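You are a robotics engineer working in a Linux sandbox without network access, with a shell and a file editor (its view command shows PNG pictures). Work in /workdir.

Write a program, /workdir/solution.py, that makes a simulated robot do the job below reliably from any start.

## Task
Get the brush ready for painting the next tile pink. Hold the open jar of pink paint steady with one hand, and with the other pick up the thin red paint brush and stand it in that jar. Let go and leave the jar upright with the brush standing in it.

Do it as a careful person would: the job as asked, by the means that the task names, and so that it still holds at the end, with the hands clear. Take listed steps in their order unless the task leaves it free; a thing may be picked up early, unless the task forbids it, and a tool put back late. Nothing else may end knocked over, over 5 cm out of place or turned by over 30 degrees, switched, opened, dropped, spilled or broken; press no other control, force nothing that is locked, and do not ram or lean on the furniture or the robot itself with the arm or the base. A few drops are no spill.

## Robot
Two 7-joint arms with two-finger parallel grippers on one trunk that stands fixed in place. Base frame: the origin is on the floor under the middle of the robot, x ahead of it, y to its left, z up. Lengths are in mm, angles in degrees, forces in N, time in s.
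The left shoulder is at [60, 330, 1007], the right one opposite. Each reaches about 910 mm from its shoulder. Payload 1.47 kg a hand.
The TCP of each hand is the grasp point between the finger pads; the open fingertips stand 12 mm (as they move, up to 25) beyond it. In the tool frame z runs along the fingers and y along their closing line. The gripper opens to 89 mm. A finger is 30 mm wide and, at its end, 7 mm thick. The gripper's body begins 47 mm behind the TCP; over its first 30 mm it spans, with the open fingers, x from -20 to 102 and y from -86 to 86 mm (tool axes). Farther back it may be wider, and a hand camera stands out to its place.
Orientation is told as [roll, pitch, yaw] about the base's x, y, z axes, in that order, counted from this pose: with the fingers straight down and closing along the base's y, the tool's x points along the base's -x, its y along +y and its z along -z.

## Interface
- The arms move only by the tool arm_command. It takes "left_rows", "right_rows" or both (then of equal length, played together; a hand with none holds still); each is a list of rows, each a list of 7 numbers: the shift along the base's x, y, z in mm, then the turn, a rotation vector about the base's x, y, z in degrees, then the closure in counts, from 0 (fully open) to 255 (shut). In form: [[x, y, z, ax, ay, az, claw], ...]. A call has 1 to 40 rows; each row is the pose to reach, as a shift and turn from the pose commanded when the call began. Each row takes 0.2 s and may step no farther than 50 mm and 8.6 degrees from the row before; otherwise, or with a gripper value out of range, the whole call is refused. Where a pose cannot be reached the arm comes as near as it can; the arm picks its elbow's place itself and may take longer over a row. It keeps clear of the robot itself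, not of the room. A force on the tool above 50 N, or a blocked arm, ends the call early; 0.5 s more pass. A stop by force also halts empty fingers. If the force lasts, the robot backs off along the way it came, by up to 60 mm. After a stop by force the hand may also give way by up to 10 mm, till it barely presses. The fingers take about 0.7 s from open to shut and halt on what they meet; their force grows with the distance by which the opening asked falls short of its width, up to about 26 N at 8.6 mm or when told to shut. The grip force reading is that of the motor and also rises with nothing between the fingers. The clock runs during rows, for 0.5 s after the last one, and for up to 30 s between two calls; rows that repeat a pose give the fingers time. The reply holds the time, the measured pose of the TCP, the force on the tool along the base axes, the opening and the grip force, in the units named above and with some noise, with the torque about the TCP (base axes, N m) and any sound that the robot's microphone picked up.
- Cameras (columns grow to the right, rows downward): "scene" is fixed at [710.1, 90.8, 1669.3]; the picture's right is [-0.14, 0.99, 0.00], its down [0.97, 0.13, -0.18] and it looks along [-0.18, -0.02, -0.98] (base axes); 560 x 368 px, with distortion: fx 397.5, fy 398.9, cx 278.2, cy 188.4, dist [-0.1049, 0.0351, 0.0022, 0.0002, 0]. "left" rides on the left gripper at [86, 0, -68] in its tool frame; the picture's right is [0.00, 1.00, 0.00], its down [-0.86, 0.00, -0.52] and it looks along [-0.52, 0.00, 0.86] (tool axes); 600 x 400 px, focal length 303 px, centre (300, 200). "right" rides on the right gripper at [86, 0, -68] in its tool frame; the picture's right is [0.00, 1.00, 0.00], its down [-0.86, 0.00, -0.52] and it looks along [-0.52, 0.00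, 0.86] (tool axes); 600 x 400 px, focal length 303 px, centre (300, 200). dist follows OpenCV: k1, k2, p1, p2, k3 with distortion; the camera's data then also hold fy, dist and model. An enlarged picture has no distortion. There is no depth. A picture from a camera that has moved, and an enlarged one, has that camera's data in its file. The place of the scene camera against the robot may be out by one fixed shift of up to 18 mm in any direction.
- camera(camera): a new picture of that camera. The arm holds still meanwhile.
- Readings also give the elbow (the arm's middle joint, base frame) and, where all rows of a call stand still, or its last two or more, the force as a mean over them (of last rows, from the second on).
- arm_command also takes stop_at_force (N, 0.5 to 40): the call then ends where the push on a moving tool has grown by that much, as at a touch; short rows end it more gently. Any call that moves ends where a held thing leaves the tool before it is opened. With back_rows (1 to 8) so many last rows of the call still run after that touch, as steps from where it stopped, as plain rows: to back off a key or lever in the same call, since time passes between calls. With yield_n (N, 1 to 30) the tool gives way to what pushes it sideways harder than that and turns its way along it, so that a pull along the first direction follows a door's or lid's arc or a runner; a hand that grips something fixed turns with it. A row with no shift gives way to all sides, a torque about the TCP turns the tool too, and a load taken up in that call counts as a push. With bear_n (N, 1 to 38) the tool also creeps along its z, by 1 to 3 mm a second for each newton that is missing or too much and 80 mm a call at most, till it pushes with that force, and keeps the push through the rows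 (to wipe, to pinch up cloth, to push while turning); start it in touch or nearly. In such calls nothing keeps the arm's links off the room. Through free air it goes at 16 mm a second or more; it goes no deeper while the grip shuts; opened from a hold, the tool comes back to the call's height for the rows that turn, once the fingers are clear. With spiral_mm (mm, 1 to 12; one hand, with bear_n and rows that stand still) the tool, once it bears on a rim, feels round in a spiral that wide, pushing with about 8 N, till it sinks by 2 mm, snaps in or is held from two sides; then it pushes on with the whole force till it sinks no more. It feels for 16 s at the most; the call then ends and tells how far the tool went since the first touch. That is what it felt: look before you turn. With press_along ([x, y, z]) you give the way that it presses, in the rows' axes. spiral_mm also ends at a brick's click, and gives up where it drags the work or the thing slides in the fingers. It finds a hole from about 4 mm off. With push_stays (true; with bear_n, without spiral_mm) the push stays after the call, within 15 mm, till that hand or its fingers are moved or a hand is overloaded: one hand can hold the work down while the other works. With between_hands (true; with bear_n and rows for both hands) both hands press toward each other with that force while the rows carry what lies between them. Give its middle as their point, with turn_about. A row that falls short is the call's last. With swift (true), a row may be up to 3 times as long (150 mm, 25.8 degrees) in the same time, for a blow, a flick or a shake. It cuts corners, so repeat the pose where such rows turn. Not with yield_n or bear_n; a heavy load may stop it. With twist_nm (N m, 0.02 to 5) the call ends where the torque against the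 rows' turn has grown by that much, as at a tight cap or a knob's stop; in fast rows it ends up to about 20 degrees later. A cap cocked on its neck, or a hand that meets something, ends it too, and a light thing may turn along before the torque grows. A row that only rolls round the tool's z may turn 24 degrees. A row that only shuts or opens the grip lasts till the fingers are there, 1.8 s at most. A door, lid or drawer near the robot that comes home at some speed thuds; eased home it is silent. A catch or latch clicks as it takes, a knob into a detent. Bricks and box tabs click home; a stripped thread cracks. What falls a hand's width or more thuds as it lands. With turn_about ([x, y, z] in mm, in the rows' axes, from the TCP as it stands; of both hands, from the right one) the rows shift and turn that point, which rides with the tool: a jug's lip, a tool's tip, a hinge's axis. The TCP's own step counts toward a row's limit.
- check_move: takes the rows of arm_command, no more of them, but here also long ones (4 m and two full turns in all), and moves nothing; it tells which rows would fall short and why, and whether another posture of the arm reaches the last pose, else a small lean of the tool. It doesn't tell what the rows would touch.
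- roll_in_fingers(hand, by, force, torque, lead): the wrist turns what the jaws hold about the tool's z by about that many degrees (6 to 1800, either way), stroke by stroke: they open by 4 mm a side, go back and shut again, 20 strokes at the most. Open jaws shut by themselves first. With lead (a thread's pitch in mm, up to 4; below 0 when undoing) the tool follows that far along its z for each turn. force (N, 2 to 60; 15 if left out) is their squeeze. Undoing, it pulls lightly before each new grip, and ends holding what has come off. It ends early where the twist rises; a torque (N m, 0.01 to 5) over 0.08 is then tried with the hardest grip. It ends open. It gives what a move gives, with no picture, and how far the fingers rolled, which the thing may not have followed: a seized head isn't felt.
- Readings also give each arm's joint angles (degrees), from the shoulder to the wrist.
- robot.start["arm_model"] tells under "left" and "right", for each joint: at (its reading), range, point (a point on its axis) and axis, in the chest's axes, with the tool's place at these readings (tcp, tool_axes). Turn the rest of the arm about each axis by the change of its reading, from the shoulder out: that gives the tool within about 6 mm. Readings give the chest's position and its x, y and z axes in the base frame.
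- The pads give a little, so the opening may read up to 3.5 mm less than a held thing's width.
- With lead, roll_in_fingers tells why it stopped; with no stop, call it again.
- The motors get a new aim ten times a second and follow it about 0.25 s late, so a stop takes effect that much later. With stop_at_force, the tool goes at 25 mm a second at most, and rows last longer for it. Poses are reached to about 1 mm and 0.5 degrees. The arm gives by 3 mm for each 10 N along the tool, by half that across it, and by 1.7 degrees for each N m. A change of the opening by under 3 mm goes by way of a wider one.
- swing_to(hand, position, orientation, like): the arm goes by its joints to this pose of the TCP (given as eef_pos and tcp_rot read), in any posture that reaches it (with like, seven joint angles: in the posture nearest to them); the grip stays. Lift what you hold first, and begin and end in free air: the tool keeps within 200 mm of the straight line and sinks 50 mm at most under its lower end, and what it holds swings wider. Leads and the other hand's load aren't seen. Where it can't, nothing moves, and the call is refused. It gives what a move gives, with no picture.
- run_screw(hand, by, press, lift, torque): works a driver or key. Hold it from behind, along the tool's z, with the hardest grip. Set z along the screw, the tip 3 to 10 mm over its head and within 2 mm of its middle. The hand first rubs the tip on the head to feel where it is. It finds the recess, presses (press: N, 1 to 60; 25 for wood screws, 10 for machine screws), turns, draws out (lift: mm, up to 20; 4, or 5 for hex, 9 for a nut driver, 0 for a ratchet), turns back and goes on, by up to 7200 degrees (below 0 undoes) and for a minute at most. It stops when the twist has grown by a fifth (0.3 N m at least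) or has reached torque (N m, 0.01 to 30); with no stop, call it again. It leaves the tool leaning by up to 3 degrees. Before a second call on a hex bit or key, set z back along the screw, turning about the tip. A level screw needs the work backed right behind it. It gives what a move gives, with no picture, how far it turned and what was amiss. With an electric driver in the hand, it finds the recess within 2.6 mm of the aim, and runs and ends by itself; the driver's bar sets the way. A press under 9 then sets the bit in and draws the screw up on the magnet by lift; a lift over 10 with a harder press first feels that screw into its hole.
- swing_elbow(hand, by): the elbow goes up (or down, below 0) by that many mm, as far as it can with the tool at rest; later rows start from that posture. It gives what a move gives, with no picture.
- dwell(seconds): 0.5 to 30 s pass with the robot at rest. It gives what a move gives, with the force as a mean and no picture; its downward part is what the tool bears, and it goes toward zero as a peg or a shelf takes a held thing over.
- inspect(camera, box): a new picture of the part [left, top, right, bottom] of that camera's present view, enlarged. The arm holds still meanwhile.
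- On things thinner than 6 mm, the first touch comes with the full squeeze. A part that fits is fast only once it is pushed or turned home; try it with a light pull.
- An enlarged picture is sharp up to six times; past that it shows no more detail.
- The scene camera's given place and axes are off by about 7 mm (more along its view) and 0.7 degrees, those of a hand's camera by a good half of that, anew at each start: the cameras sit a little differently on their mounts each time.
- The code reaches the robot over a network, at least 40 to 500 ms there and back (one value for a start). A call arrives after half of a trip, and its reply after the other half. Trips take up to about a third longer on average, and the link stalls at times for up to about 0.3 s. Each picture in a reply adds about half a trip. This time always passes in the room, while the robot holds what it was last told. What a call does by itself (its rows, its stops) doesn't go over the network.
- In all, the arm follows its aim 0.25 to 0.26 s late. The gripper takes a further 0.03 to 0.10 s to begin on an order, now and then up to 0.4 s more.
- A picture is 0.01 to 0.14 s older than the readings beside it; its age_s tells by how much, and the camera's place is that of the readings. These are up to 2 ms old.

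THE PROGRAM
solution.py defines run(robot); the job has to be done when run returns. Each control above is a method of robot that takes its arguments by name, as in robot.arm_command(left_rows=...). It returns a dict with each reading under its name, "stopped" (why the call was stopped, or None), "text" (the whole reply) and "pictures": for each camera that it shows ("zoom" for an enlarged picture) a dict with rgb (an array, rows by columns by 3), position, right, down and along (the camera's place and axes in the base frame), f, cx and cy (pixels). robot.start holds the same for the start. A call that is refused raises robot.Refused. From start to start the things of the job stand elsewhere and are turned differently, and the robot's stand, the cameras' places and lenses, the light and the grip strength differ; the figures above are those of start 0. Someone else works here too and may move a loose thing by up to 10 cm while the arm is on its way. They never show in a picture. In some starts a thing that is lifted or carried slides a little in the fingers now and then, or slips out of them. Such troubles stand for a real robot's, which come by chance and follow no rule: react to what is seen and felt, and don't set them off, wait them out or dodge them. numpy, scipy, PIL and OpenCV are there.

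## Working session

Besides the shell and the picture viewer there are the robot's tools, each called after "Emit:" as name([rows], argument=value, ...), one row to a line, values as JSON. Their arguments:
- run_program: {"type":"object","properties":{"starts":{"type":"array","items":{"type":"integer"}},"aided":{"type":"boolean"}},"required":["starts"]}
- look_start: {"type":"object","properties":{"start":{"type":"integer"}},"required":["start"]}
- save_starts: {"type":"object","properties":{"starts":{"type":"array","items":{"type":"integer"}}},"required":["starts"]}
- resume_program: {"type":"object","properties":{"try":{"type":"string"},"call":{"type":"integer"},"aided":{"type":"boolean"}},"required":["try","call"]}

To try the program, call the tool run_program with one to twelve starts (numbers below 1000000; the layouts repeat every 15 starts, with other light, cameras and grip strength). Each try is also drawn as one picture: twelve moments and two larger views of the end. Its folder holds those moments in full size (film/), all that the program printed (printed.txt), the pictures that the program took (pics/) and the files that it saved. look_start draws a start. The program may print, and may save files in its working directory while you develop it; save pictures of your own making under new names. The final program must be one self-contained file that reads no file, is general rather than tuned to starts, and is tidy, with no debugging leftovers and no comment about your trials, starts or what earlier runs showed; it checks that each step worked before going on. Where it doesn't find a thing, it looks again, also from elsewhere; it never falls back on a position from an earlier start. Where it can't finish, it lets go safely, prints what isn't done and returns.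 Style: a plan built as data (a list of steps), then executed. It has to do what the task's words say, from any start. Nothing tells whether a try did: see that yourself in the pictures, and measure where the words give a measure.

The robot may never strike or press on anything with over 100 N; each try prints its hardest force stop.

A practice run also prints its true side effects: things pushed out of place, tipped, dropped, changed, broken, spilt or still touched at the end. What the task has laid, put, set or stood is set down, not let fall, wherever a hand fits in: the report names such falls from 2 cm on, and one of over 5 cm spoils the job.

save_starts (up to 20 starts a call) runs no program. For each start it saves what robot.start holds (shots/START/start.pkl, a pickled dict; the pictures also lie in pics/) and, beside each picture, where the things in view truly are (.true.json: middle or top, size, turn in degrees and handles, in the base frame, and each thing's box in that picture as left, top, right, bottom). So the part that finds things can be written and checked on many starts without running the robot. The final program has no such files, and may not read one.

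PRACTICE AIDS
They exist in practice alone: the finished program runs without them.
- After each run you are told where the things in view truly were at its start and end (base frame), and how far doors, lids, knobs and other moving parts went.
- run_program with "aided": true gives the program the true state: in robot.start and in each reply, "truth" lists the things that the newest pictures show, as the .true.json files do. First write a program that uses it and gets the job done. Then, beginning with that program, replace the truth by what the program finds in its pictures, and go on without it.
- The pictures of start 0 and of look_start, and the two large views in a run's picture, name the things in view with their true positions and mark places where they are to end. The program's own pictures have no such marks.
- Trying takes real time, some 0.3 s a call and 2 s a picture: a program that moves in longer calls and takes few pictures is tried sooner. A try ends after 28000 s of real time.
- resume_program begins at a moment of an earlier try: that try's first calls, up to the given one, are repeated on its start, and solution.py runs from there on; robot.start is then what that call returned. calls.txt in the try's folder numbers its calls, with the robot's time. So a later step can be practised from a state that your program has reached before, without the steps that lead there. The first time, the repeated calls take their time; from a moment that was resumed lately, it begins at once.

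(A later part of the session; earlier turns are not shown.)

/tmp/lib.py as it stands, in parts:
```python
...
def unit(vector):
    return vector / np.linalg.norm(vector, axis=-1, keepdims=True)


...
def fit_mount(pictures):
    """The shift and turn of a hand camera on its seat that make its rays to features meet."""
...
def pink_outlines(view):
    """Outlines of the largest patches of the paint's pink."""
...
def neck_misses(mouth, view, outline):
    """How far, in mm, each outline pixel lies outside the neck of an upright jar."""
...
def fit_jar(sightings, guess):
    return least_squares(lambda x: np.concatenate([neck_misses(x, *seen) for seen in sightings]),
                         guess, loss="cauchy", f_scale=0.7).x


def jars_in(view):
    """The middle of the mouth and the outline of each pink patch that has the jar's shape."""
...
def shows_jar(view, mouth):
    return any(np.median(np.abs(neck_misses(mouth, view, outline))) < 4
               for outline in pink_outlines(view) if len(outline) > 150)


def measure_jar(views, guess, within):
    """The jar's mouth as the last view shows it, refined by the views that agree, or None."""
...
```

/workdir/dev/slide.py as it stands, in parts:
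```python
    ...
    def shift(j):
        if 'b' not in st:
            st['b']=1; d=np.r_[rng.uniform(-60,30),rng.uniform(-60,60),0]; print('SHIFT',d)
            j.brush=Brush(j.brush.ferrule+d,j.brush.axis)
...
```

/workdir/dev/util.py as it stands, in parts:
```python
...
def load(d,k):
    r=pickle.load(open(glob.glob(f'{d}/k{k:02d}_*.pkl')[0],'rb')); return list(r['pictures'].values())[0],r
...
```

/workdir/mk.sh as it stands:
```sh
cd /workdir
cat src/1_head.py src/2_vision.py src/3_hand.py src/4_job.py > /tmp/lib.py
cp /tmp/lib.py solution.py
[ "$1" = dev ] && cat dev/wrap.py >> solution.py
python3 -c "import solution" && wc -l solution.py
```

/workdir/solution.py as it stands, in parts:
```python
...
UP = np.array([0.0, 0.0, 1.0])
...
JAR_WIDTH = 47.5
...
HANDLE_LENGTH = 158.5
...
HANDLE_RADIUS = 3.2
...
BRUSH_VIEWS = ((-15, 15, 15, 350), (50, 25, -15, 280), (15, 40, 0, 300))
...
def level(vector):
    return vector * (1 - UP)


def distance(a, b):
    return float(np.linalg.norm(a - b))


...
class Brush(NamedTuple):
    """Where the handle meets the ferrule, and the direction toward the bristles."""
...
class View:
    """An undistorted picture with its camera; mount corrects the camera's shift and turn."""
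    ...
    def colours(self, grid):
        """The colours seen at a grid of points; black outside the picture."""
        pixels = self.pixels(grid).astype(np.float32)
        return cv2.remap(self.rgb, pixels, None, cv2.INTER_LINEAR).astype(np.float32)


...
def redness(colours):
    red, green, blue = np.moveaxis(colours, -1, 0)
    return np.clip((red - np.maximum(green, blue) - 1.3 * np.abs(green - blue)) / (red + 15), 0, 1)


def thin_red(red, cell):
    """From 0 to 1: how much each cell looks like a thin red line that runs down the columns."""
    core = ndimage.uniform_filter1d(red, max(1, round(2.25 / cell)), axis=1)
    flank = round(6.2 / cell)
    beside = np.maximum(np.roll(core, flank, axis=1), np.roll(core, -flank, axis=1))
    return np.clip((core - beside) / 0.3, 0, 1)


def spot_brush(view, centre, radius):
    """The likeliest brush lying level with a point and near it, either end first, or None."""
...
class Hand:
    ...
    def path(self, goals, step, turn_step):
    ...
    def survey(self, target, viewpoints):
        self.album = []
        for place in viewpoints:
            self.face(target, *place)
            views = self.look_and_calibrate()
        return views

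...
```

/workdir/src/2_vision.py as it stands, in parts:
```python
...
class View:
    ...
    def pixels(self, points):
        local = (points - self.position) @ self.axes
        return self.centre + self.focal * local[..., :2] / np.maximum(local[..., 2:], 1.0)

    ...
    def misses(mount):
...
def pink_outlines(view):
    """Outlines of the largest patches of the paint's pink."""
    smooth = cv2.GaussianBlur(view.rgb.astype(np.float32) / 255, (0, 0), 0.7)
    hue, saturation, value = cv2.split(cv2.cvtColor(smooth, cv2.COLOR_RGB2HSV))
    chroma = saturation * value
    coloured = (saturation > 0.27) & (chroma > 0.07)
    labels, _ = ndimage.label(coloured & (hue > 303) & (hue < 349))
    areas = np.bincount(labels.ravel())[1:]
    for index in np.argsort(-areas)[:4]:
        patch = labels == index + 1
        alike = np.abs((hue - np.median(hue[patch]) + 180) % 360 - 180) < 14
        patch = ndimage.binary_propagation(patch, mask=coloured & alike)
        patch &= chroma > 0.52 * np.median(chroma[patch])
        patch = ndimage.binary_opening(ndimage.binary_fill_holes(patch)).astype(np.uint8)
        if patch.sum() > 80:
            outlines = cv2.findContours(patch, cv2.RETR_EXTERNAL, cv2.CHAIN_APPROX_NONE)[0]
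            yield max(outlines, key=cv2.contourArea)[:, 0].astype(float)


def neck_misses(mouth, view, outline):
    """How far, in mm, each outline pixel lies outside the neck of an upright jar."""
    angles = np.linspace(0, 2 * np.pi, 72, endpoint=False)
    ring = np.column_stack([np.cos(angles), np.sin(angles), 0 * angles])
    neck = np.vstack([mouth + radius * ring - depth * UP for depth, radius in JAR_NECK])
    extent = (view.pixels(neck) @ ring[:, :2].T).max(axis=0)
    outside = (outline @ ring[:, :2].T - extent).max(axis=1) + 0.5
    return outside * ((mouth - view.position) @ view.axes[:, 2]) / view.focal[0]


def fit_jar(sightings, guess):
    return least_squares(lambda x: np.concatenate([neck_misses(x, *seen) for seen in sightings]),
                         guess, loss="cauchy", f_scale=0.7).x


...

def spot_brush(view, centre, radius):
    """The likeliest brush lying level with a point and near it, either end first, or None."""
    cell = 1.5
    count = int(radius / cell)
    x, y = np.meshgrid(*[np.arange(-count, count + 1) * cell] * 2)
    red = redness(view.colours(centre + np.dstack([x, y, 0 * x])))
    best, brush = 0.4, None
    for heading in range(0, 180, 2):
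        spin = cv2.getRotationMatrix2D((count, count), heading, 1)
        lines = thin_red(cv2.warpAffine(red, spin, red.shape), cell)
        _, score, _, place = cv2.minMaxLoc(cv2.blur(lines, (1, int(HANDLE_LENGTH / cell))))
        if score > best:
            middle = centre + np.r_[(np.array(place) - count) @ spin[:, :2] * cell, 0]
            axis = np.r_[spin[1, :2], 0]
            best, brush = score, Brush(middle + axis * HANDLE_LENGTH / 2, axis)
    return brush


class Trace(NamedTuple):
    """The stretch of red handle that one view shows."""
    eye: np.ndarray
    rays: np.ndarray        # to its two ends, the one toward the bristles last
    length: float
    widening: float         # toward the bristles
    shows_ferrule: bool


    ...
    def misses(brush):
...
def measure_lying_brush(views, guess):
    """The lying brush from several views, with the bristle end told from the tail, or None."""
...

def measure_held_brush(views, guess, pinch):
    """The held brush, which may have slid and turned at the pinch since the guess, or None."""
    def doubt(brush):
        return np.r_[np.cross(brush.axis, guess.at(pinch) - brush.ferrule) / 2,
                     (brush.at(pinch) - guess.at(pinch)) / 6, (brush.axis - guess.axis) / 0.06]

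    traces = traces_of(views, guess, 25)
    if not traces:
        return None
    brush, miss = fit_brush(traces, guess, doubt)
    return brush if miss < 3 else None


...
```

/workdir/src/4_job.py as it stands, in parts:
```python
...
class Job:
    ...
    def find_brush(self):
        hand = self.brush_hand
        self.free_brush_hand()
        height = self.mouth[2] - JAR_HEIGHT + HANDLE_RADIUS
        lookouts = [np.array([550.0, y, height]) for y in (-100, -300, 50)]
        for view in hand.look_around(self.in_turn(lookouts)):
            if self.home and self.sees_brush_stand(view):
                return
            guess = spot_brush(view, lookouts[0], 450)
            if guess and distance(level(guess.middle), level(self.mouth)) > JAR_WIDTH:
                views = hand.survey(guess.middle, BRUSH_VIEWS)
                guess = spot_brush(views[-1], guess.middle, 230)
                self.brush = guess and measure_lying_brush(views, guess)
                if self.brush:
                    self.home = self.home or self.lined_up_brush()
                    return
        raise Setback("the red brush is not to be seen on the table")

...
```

```bash
cd /workdir && cat > dev/spot.py <<'EOF'
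import sys,json,glob,os,re,importlib.util,numpy as np,cv2
from multiprocessing import Pool
spec=importlib.util.spec_from_file_location('S',os.environ.get('SOL','solution.py'));S=importlib.util.module_from_spec(spec);sys.modules['S']=S;spec.loader.exec_module(S)
def pic(f):
    d={k:(np.array(v,float) if isinstance(v,list) else v) for k,v in json.load(open(f[:-4]+'.json')).items()}
    d['rgb']=cv2.imread(f)[...,::-1]; return d
def truth(n):
    out={}
    for c in('scene','left','right'):
        for t in json.load(open(f'shots/{n%15}/pics/000_{c}.true.json'))['things']: out[t['name']]=t
    return out
def one(r):
    n=int(r.split('start')[1]); T=truth(n)
    if 'fine paint brush' not in T: return r,None
    b=np.array(T['fine paint brush']['centre'])
    fs=sorted(glob.glob(r+'/pics/*_right.png'))
    res=[]
    for f in (fs[1],r+'/pics/000_scene.png'):
        g=S.spot_brush(S.View(pic(f)),np.array([550,-100,b[2]]),450)
        res.append(None if not g else round(S.distance(g.middle,b)))
    return r,res
if __name__=='__main__':
    cv2.setNumThreads(1)
    rs=[r for r in sorted(glob.glob('runs/*')) if len(glob.glob(r+'/pics/*_right.png'))>5 and os.path.exists(r+'/pics/000_scene.png')]
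    print(len(rs),os.cpu_count())
    with Pool() as p:
        for r,res in p.imap(one,rs):
            if res is None or any(x is None or x>60 for x in res): print(r,int(r.split('start')[1])%15,res)
EOF
time python3 dev/spot.py
```

```text
116 2
runs/004_start11 11 [42, 63]
runs/004_start12 12 [46, 61]
runs/004_start6 6 [46, 400]
runs/005_start6 6 [43, 400]
runs/006_start25 10 [45, 63]
runs/007_start33 3 [45, 65]
runs/007_start36 6 [46, 66]
runs/007_start39 9 [42, 426]
runs/008_start43 13 [35, 377]
runs/009_start43 13 [35, 377]
runs/010_start51 6 [46, 61]
runs/010_start53 8 [46, 417]
runs/011_start65 5 [45, 340]
runs/013_start67 7 [50, 62]
runs/013_start81 6 [45, None]
runs/013_start82 7 [48, 294]
runs/015_start71 11 [44, 364]
runs/015_start75 0 [46, 63]
runs/017_start87 12 [45, 70]
runs/017_start88 13 [48, 69]
runs/018_start271216 1 [39, 451]
runs/019_start336 6 [41, 383]
runs/019_start499 4 [121, 52]
runs/019_start600014 14 [38, 68]
real	0m54.680s
user	1m45.353s
sys	0m2.307s
```

```bash
cd /workdir && cat > dev/fin.py <<'EOF'
import sys; sys.path.insert(0,'dev')
from spot import *
def one(r):
    fs=sorted(glob.glob(r+'/pics/*_left.png'))
    out=[]
    for f in fs[-3:] if '450013' in r else fs[-2:]:
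        view=S.View(pic(f)); best=None
        for outline in S.pink_outlines(view):
            rays=view.rays(outline); ray=S.unit(rays.mean(axis=0))
            away=0.55*S.JAR_WIDTH/np.median(np.linalg.norm(rays-ray,axis=1))
            mouth=S.fit_jar([(view,outline)],view.position+away*ray+15*S.UP)
            m=np.abs(S.neck_misses(mouth,view,outline))
            out.append((round((m<1+0.6*away/view.focal[0]).mean(),2),len(outline),mouth.round().tolist())); break
    return r,out
if __name__=='__main__':
    rs=[r for r in sorted(glob.glob('runs/*')) if os.path.exists(r+'/printed.txt') and 'Done:' in open(r+'/printed.txt').read()]
    res=[one(r) for r in rs]
    res.sort(key=lambda x:min(o[0] for o in x[1]))
    print(len(res))
    for x in res[:14]: print(x)
EOF
python3 dev/fin.py
```

```text
96
('runs/011_start65', [(np.float64(0.69), 263, [743.0, 83.0, 792.0]), (np.float64(0.69), 262, [743.0, 82.0, 791.0])])
('runs/013_start68', [(np.float64(0.76), 236, [800.0, 125.0, 796.0]), (np.float64(0.69), 245, [800.0, 125.0, 796.0])])
('runs/010_start50', [(np.float64(0.7), 251, [743.0, 77.0, 783.0]), (np.float64(0.71), 250, [743.0, 77.0, 783.0])])
('runs/011_start61', [(np.float64(0.79), 239, [778.0, 120.0, 794.0]), (np.float64(0.72), 262, [778.0, 120.0, 795.0])])
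('runs/019_start499', [(np.float64(0.72), 264, [801.0, 133.0, 790.0]), (np.float64(0.72), 264, [801.0, 133.0, 790.0])])
('runs/019_start600014', [(np.float64(0.74), 254, [768.0, 177.0, 794.0]), (np.float64(0.72), 257, [768.0, 177.0, 794.0])])
('runs/006_start31', [(np.float64(0.74), 248, [786.0, 114.0, 785.0]), (np.float64(0.73), 249, [786.0, 115.0, 785.0])])
('runs/007_start35', [(np.float64(0.74), 248, [738.0, 85.0, 793.0]), (np.float64(0.73), 249, [738.0, 85.0, 793.0])])
('runs/009_start41', [(np.float64(0.73), 248, [789.0, 45.0, 787.0]), (np.float64(0.75), 241, [789.0, 45.0, 787.0])])
('runs/010_start56', [(np.float64(0.78), 234, [790.0, 50.0, 789.0]), (np.float64(0.73), 250, [790.0, 50.0, 790.0])])
('runs/013_start59', [(np.float64(0.73), 255, [763.0, 175.0, 789.0]), (np.float64(0.73), 254, [762.0, 175.0, 789.0])])
('runs/015_start74', [(np.float64(0.73), 255, [764.0, 178.0, 791.0]), (np.float64(0.74), 253, [764.0, 178.0, 792.0])])
('runs/017_start88', [(np.float64(0.73), 244, [750.0, 90.0, 788.0]), (np.float64(0.73), 243, [750.0, 90.0, 788.0])])
('runs/019_start101', [(np.float64(0.73), 256, [787.0, 49.0, 794.0]), (np.float64(0.73), 254, [787.0, 49.0, 794.0])])
```

```bash
cd /workdir && cat > dev/fin2.py <<'EOF'
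import sys; sys.path.insert(0,'dev')
from fin import *
r='runs/019_start450013'
print(one(r)); print(truth(450013)['paint jar'])
fs=sorted(glob.glob(r+'/pics/*_left.png')); print([os.path.basename(f) for f in fs])
album=[pic(f) for f in (fs[2],fs[3],fs[4],fs[6])]
m=S.fit_mount(album); views=[S.View(p,m) for p in album]
g=next(S.jars_in(views[-1]))[0]
mouth=S.measure_jar(views,g,150); print('mount',m.round(2),'mouth',mouth.round(1))
ims=[]
for f in fs[-3:]:
    v=S.View(pic(f),m)
    print([(j.round(1),round(S.distance(j,mouth),1)) for j,_ in S.jars_in(v)], S.shows_jar(v,mouth))
    im=cv2.resize(v.rgb[150:270,240:360,::-1],None,fx=4,fy=4,interpolation=cv2.INTER_NEAREST)
    for o in S.pink_outlines(v):
        for p in o: cv2.circle(im,(int((p[0]-240)*4+2),int((p[1]-150)*4+2)),1,(0,255,0),-1)
    ims.append(im)
cv2.imwrite('v/a.png',np.hstack(ims))
EOF
python3 dev/fin2.py
```

```text
('runs/019_start450013', [(np.float64(0.79), 232, [750.0, 91.0, 794.0]), (np.float64(0.78), 236, [750.0, 91.0, 794.0]), (np.float64(0.79), 234, [750.0, 91.0, 794.0])])
{'name': 'paint jar', 'centre': [750.0, 88.0, 756.0], 'size': [49.0, 49.0, 69.0], 'yaw': 84.0, 'tilt': 3, 'foot_top_z': [719.0, 792.0], 'box': [395, 274, 429, 318]}
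['000_left.png', '001_left.png', '005_left.png', '009_left.png', '012_left.png', '017_left.png', '020_left.png', '023_left.png', '069_left.png', '072_left.png', '081_left.png', '086_left.png', '087_left.png', '090_left.png']
mount [ 1.17  2.71  0.43  0.    0.3  -0.32] mouth [748.3  89.2 790.5]
[(array([660.1, 269.2, 945.4]), 253.3)] True
[(array([747.4,  89.7, 791.3]), 1.3)] True
[(array([747.3,  89.7, 791.4]), 1.4)] True
```

View /workdir/v/a.png

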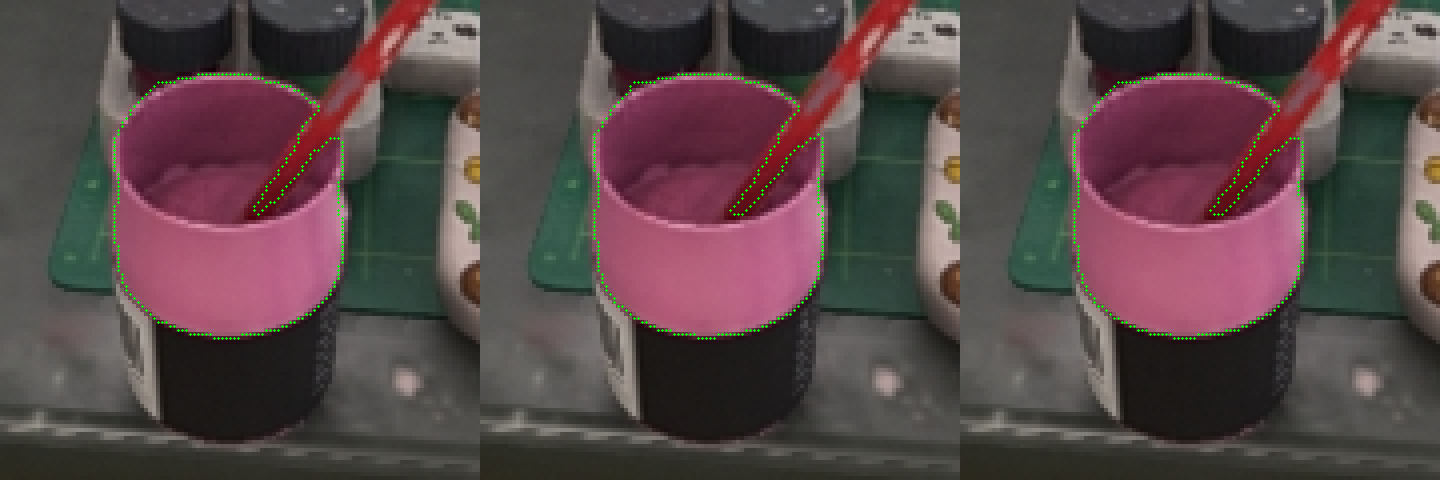

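```bash
cd /workdir && cp solution.py dev/good2.py && cat > dev/spot2.py <<'EOF'
import sys; sys.path.insert(0,'dev')
from spot import *
from scipy import ndimage
def cands(view,centre,radius,n=3):
    cell=1.5; count=int(radius/cell)
    x,y=np.meshgrid(*[np.arange(-count,count+1)*cell]*2)
    red=S.redness(view.colours(centre+np.dstack([x,y,0*x]))); out=[]
    for _ in range(n):
        best=(0,)
        for heading in range(0,180,2):
            spin=cv2.getRotationMatrix2D((count,count),heading,1)
            lines=S.thin_red(cv2.warpAffine(red,spin,red.shape),cell)
            _,score,_,place=cv2.minMaxLoc(cv2.blur(lines,(1,int(S.HANDLE_LENGTH/cell))))
            if score>best[0]: best=(score,centre+np.r_[(np.array(place)-count)@spin[:,:2]*cell,0],np.r_[spin[1,:2],0])
        if best[0]<0.2: break
        out.append(best); s,m,a=best
        red[np.abs((x+centre[0]-m[0])*a[1]-(y+centre[1]-m[1])*a[0])<6]=0
    return out
def one(r):
    n=int(r.split('start')[1]); b=np.array(truth(n)['fine paint brush']['centre'])
    fs=sorted(glob.glob(r+'/pics/*_right.png')); res=[]
    for k,f in enumerate(fs[1:5]):
        c=cands(S.View(pic(f)),np.array([550,-100,b[2]]) if k==0 else b,450 if k==0 else 230,2)
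        good=max([s for s,m,a in c if S.distance(m,b)<45],default=0); bad=max([s for s,m,a in c if S.distance(m,b)>=45],default=0)
        res.append((round(good,2),round(bad,2)))
    return r,res
if __name__=='__main__':
    cv2.setNumThreads(1)
    rs=[r for r in sorted(glob.glob('runs/*')) if len(glob.glob(r+'/pics/*_right.png'))>5 and os.path.exists(r+'/pics/000_scene.png') and r>'runs/006']
    with Pool() as p: res=p.map(one,rs)
    res.sort(key=lambda x:min(g-b for g,b in x[1]))
    for r,x in res[:22]: print(r,int(r.split('start')[1])%15,x)
EOF
time python3 dev/spot2.py
```

```text
runs/019_start499 4 [(0.93, 1.0), (0.91, 0), (0.87, 0), (0.79, 1.0)]
runs/011_start65 5 [(0.74, 0), (0.93, 0), (0.94, 0.27), (0.93, 1.0)]
runs/017_start86 11 [(0.83, 0), (0.93, 0), (0.96, 0), (0.97, 1.0)]
runs/006_start26 11 [(0.84, 0), (0.95, 0), (0.97, 0.24), (0.99, 0.96)]
runs/006_start21 6 [(0.53, 0), (0.91, 0), (0.96, 0.23), (0.96, 0)]
runs/018_start523459 4 [(0.88, 0.35), (0.94, 0), (0.97, 0.25), (0.96, 0)]
runs/018_start856777 7 [(0.53, 0), (0.92, 0), (0.98, 0.23), (0.94, 0.2)]
runs/010_start50 5 [(0.83, 0.24), (0.93, 0), (0.96, 0.26), (0.95, 0)]
runs/015_start69 9 [(0.6, 0), (0.89, 0), (0.97, 0.25), (0.96, 0)]
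runs/011_start64 4 [(0.86, 0.25), (0.93, 0), (0.97, 0.26), (0.96, 0)]
runs/019_start1213 13 [(0.81, 0.2), (0.93, 0), (0.97, 0.24), (0.97, 0.24)]
runs/010_start55 10 [(0.84, 0.21), (0.95, 0), (0.96, 0.23), (0.95, 0)]
runs/013_start81 6 [(0.63, 0), (0.93, 0), (0.96, 0.23), (0.92, 0)]
runs/006_start25 10 [(0.88, 0.24), (0.91, 0), (0.94, 0.22), (0.94, 0)]
runs/010_start51 6 [(0.85, 0.21), (0.9, 0), (0.96, 0.22), (0.92, 0)]
runs/010_start52 7 [(0.88, 0.24), (0.94, 0), (0.96, 0.23), (0.95, 0)]
runs/014_start57 12 [(0.89, 0), (0.91, 0), (0.92, 0.28), (0.95, 0)]
runs/008_start45 0 [(0.66, 0), (0.95, 0), (0.98, 0.2), (0.95, 0)]
runs/013_start66 6 [(0.92, 0.26), (0.95, 0), (0.98, 0.24), (0.96, 0)]
runs/013_start67 7 [(0.66, 0), (0.94, 0), (0.97, 0.24), (0.96, 0)]
runs/014_start66 6 [(0.92, 0.26), (0.97, 0), (0.98, 0.24), (0.97, 0)]
runs/007_start37 7 [(0.87, 0.2), (0.94, 0), (0.98, 0.23), (0.97, 0)]
real	1m37.578s
user	3m5.344s
sys	0m1.748s
```

```bash
cd /workdir && python3 - <<'EOF'
import re
p='src/2_vision.py'; s=open(p).read()
def rep(s,a,b):
    assert s.count(a)==1,a
    return s.replace(a,b)
s=rep(s,'''        if patch.sum() > 80:
            outlines''','''        if patch.sum() > 80:
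            notch = 2 * round(0.1 * np.sqrt(patch.sum())) + 1
            disc = cv2.getStructuringElement(cv2.MORPH_ELLIPSE, (notch, notch))
            patch = cv2.morphologyEx(patch, cv2.MORPH_CLOSE, disc)
            outlines''')
s=rep(s,'''    """Outlines of the largest patches of the paint's pink."""''','''    """Outlines of the largest patches of the paint's pink, with narrow notches bridged."""''')
s=rep(s,'''def neck_misses(mouth, view, outline):
    """How far, in mm, each outline pixel lies outside the neck of an upright jar."""
''','''def neck_misses(mouth, view, outline, shift=0.0):
    """How far each outline pixel lies outside the neck of an upright jar, moved by a shift.

    The misses are in mm at the distance of the unshifted mouth.
    """
''')
s=rep(s,"(view.pixels(neck) @ ring","(view.pixels(neck + shift) @ ring")
s=rep(s,'''    return least_squares(lambda x: np.concatenate([neck_misses(x, *seen) for seen in sightings]),
                         guess, loss="cauchy", f_scale=0.7).x
''','''    def misses(shift):
        return np.concatenate([neck_misses(guess, *seen, shift) for seen in sightings])

    return guess + least_squares(misses, np.zeros(3), loss="cauchy", f_scale=0.7).x
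''')
a=s.index('def spot_brush('); b=s.index('class Trace(')
s=s[:a]+'''def spot_brushes(view, centre, radius):
    """What may be the brush, either end first, lying level with a point; the likeliest first."""
    cell = 1.5
    count = int(radius / cell)
    x, y = np.meshgrid(*[np.arange(-count, count + 1) * cell] * 2)
    grid = centre + np.dstack([x, y, 0 * x])
    red = redness(view.colours(grid))

    def best_along(heading):
        spin = cv2.getRotationMatrix2D((count, count), heading, 1)
        lines = thin_red(cv2.warpAffine(red, spin, red.shape), cell)
        _, score, _, place = cv2.minMaxLoc(cv2.blur(lines, (1, int(HANDLE_LENGTH / cell))))
        middle = centre + np.r_[(np.array(place) - count) @ spin[:, :2] * cell, 0]
        axis = np.r_[spin[1, :2], 0]
        return score, Brush(middle + axis * HANDLE_LENGTH / 2, axis)

    for _ in range(3):
        score, brush = max(map(best_along, range(0, 180, 2)), key=lambda found: found[0])
        if score < 0.4:
            return
        yield brush
        red[np.abs((grid - brush.ferrule) @ np.cross(brush.axis, UP)) < 2 * HANDLE_RADIUS] = 0


'''+s[b:]
s=rep(s,'''def measure_held_brush(''','''def lying_brush_near(views, place):
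    """The first of the brushes spotted near a place on which the views agree, or None."""
    guesses = spot_brushes(views[-1], place, 230)
    return next(filter(None, (measure_lying_brush(views, guess) for guess in guesses)), None)


def measure_held_brush(''')
open(p,'w').write(s)
p='src/4_job.py'; s=open(p).read()
s=rep(s,'''            guess = spot_brush(view, lookouts[0], 450)
            if guess and distance(level(guess.middle), level(self.mouth)) > JAR_WIDTH:
                views = hand.survey(guess.middle, BRUSH_VIEWS)
                guess = spot_brush(views[-1], guess.middle, 230)
                self.brush = guess and measure_lying_brush(views, guess)
                if self.brush:
''','''            for guess in spot_brushes(view, lookouts[0], 450):
                if distance(level(guess.middle), level(self.mouth)) < JAR_WIDTH:
                    continue
                self.brush = lying_brush_near(hand.survey(guess.middle, BRUSH_VIEWS), guess.middle)
                if self.brush:
''')
open(p,'w').write(s)
EOF
sh mk.sh; grep -n "spot_brush" solution.py; awk 'length>100' solution.py
cat > dev/cmp.py <<'EOF'
import sys; sys.path.insert(0,'dev')
from spot import *
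import good2 as O
def one(r):
    n=int(r.split('start')[1]); T=truth(n); b=np.array(T['fine paint brush']['centre']); j=np.array(T['paint jar']['centre'])
    fs=sorted(glob.glob(r+'/pics/*_left.png')); out={}
    if len(fs)<11: return r,None
    top=np.r_[j[:2],T['paint jar']['foot_top_z'][1]]
    out['first']=[[round(min([M.distance(m,top) for m,_ in M.jars_in(M.View(pic(f)))],default=999)) for M in (O,S)] for f in (fs[1],r+'/pics/000_scene.png')]
    album=[pic(f) for f in (fs[2],fs[3],fs[4],fs[6])]; m=S.fit_mount(album)
    res=[M.measure_jar([M.View(p,m) for p in album],top,30) for M in (O,S)]
    out['jar']=None if any(x is None for x in res) else round(S.distance(*res),2)
    if out['jar'] is not None:
        out['grip']=[M.shows_jar(M.View(pic(fs[7]),m),res[1]) for M in (O,S)]
        v=S.View(pic(fs[-1]),m); out['end']=[(round(S.distance(mo,res[1]),1),round(float((np.abs(S.neck_misses(mo,v,o))<1.5).mean()),2)) for mo,o in S.jars_in(v)]
    fs=sorted(glob.glob(r+'/pics/*_right.png'))
    album=[pic(f) for f in fs[2:5]]; m=S.fit_mount(album); views=[S.View(p,m) for p in album]
    gs=list(S.spot_brushes(S.View(pic(fs[1])),np.array([550,-100,b[2]]),450))
    out['n']=len(gs)
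    br=S.lying_brush_near(views,gs[0].middle)
    out['brush']=br and round(S.distance(br.middle,b),1)
    return r,out
if __name__=='__main__':
    cv2.setNumThreads(1)
    rs=[r for r in sorted(glob.glob('runs/*')) if os.path.exists(r+'/printed.txt') and 'Done:' in open(r+'/printed.txt').read() and os.path.exists(r+'/pics/000_scene.png') and r>'runs/006']
    with Pool() as p: res=[x for x in p.map(one,rs) if x[1]]
    print(len(res))
    for r,o in res:
        odd=o['jar'] is None or o['jar']>0.5 or not all(o['grip']) or not o['end'] or o['end'][0][0]>6 or o['end'][0][1]<0.85 or not o['brush'] or o['brush']>6 or o['n']>1 or any(abs(a-b)>25 for a,b in o['first'])
        if odd: print(r,o)
    print('end fit',np.percentile([o['end'][0][1] for r,o in res if o.get('end')],[0,10,50]))
EOF
time OMP_NUM_THREADS=1 python3 dev/cmp.py
```

```text
1004 solution.py
339:def spot_brushes(view, centre, radius):
464:    guesses = spot_brushes(views[-1], place, 230)
735:            for guess in spot_brushes(view, lookouts[0], 450):
94
runs/008_start40 {'first': [[16, 16], [30, 29]], 'jar': 0.09, 'grip': [False, False], 'end': [(0.4, 0.92)], 'n': 1, 'brush': 2.6}
runs/008_start41 {'first': [[999, 999], [36, 34]], 'jar': 0.02, 'grip': [False, False], 'end': [(1.2, 0.95)], 'n': 1, 'brush': 2.9}
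runs/008_start42 {'first': [[21, 21], [16, 15]], 'jar': 0.03, 'grip': [False, False], 'end': [(2.1, 0.93)], 'n': 1, 'brush': 3.2}
runs/008_start43 {'first': [[999, 999], [26, 25]], 'jar': 0.0, 'grip': [False, False], 'end': [(2.4, 0.99), (248.8, 1.0)], 'n': 1, 'brush': 1.4}
runs/008_start44 {'first': [[9, 9], [10, 7]], 'jar': 0.01, 'grip': [False, False], 'end': [(1.2, 0.96), (254.4, 1.0)], 'n': 1, 'brush': 2.6}
runs/008_start45 {'first': [[5, 5], [19, 20]], 'jar': 0.0, 'grip': [False, False], 'end': [(2.3, 1.0), (540.0, 0.48), (247.2, 1.0)], 'n': 1, 'brush': 3.2}
runs/013_start68 {'first': [[10, 10], [43, 43]], 'jar': 0.04, 'grip': [True, True], 'end': [(3.8, 0.82), (236.2, 1.0), (236.2, 1.0)], 'n': 1, 'brush': 1.8}
runs/016_start84 {'first': [[7, 7], [858, 21]], 'jar': 0.04, 'grip': [True, True], 'end': [(1.3, 0.97)], 'n': 1, 'brush': 3.0}
runs/019_start217 {'first': [[10, 10], [916, 24]], 'jar': 0.02, 'grip': [True, True], 'end': [(2.0, 0.93)], 'n': 1, 'brush': 1.5}
runs/019_start499 {'first': [[9, 9], [41, 41]], 'jar': 0.03, 'grip': [True, True], 'end': [(1.4, 0.92)], 'n': 2, 'brush': 3.1}
end fit [0.82 0.9  0.93]
real	3m29.790s
user	6m41.240s
sys	0m8.959s
```

```bash
cd /workdir && cat > dev/fin3.py <<'EOF'
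import sys; sys.path.insert(0,'dev')
from spot import *
import good2 as O
ims=[]
for r in ('runs/008_start43','runs/008_start45','runs/013_start68','runs/008_start44'):
    f=sorted(glob.glob(r+'/pics/*_left.png'))[-1]; v=S.View(pic(f)); im=v.rgb[...,::-1].copy()
    for M in (O,S):
        print(r,M.__name__,[(round(S.distance(m,v.position)),len(o),o.mean(0).round().tolist()) for m,o in M.jars_in(v)])
    for k,o in enumerate(S.pink_outlines(v)):
        for p in o: im[int(p[1]),int(p[0])]=[(0,255,0),(255,255,0),(0,255,255),(255,0,0)][k]
    ims.append(im)
cv2.imwrite('v/a.png',np.vstack([np.hstack(ims[:2]),np.hstack(ims[2:])]))
EOF
python3 dev/fin3.py
```

```text
runs/008_start43 good2 [(239, 236, [304.0, 202.0]), (22, 527, [350.0, 144.0])]
runs/008_start43 S [(239, 192, [301.0, 203.0]), (23, 491, [353.0, 140.0])]
runs/008_start45 good2 [(240, 217, [301.0, 206.0]), (759, 44, [352.0, 186.0]), (23, 274, [397.0, 101.0])]
runs/008_start45 S [(240, 192, [299.0, 207.0]), (772, 44, [352.0, 186.0]), (23, 265, [398.0, 101.0])]
runs/013_start68 good2 [(231, 245, [305.0, 201.0]), (23, 408, [377.0, 111.0]), (23, 407, [377.0, 111.0])]
runs/013_start68 S [(231, 212, [302.0, 202.0]), (23, 407, [377.0, 111.0]), (23, 406, [377.0, 110.0])]
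runs/008_start44 good2 [(245, 232, [301.0, 209.0]), (38, 461, [350.0, 148.0])]
runs/008_start44 S [(245, 189, [299.0, 210.0]), (38, 416, [355.0, 142.0])]
```

View /workdir/v/a.png

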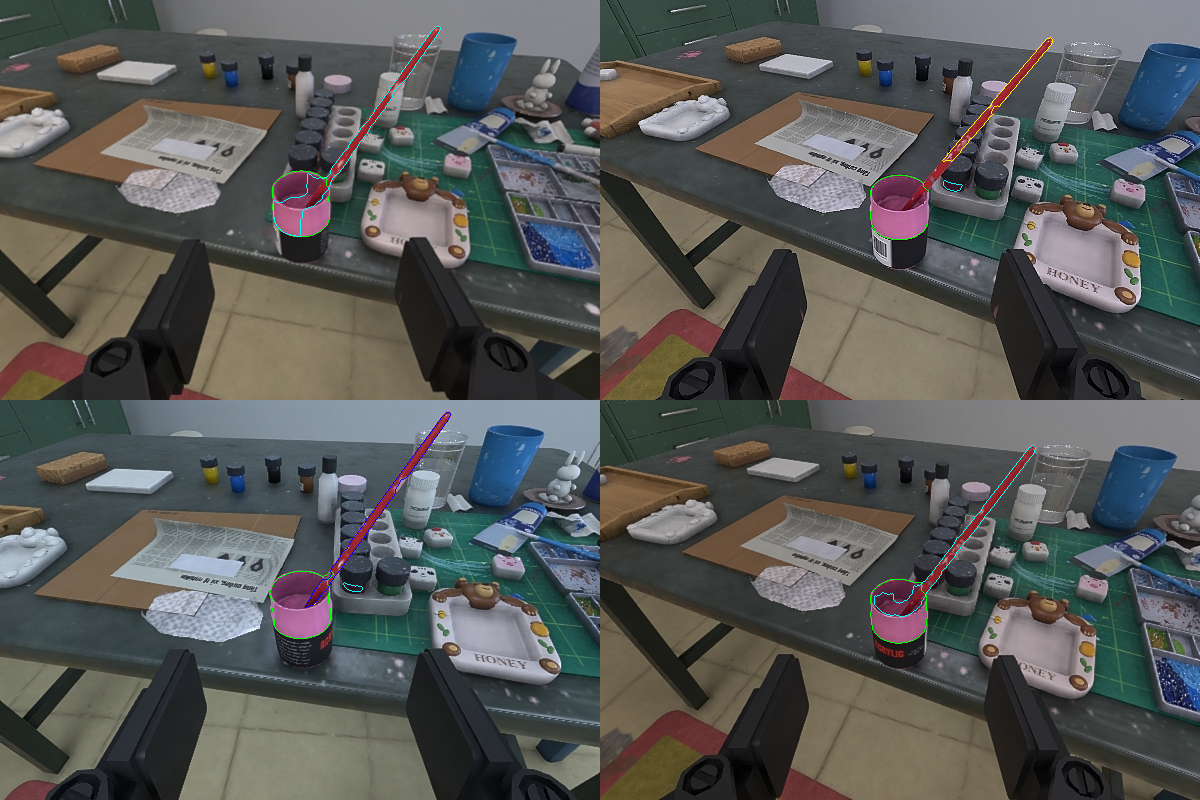

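```bash
cd /workdir && python3 -c "
import random
random.seed(5)
L=list(range(15))+[4,5,11,6,7,9,0,12,14]
print([random.randrange(1000,66000)*15+k for k in L])"; python3 -m pyflakes solution.py 2>&1 | head; tail -3 solution.py
```

```text
[627330, 266101, 744197, 367443, 796699, 693740, 941466, 842242, 742343, 655974, 921685, 536051, 43512, 841108, 472739, 777799, 942350, 259826, 652971, 65977, 900624, 169185, 126297, 380489]
python3.13: No module named pyflakes
                give_up(job, PLAN[index:], troubles)
                return
    print("Done: the brush stands in the upright jar and both hands are clear.")
```

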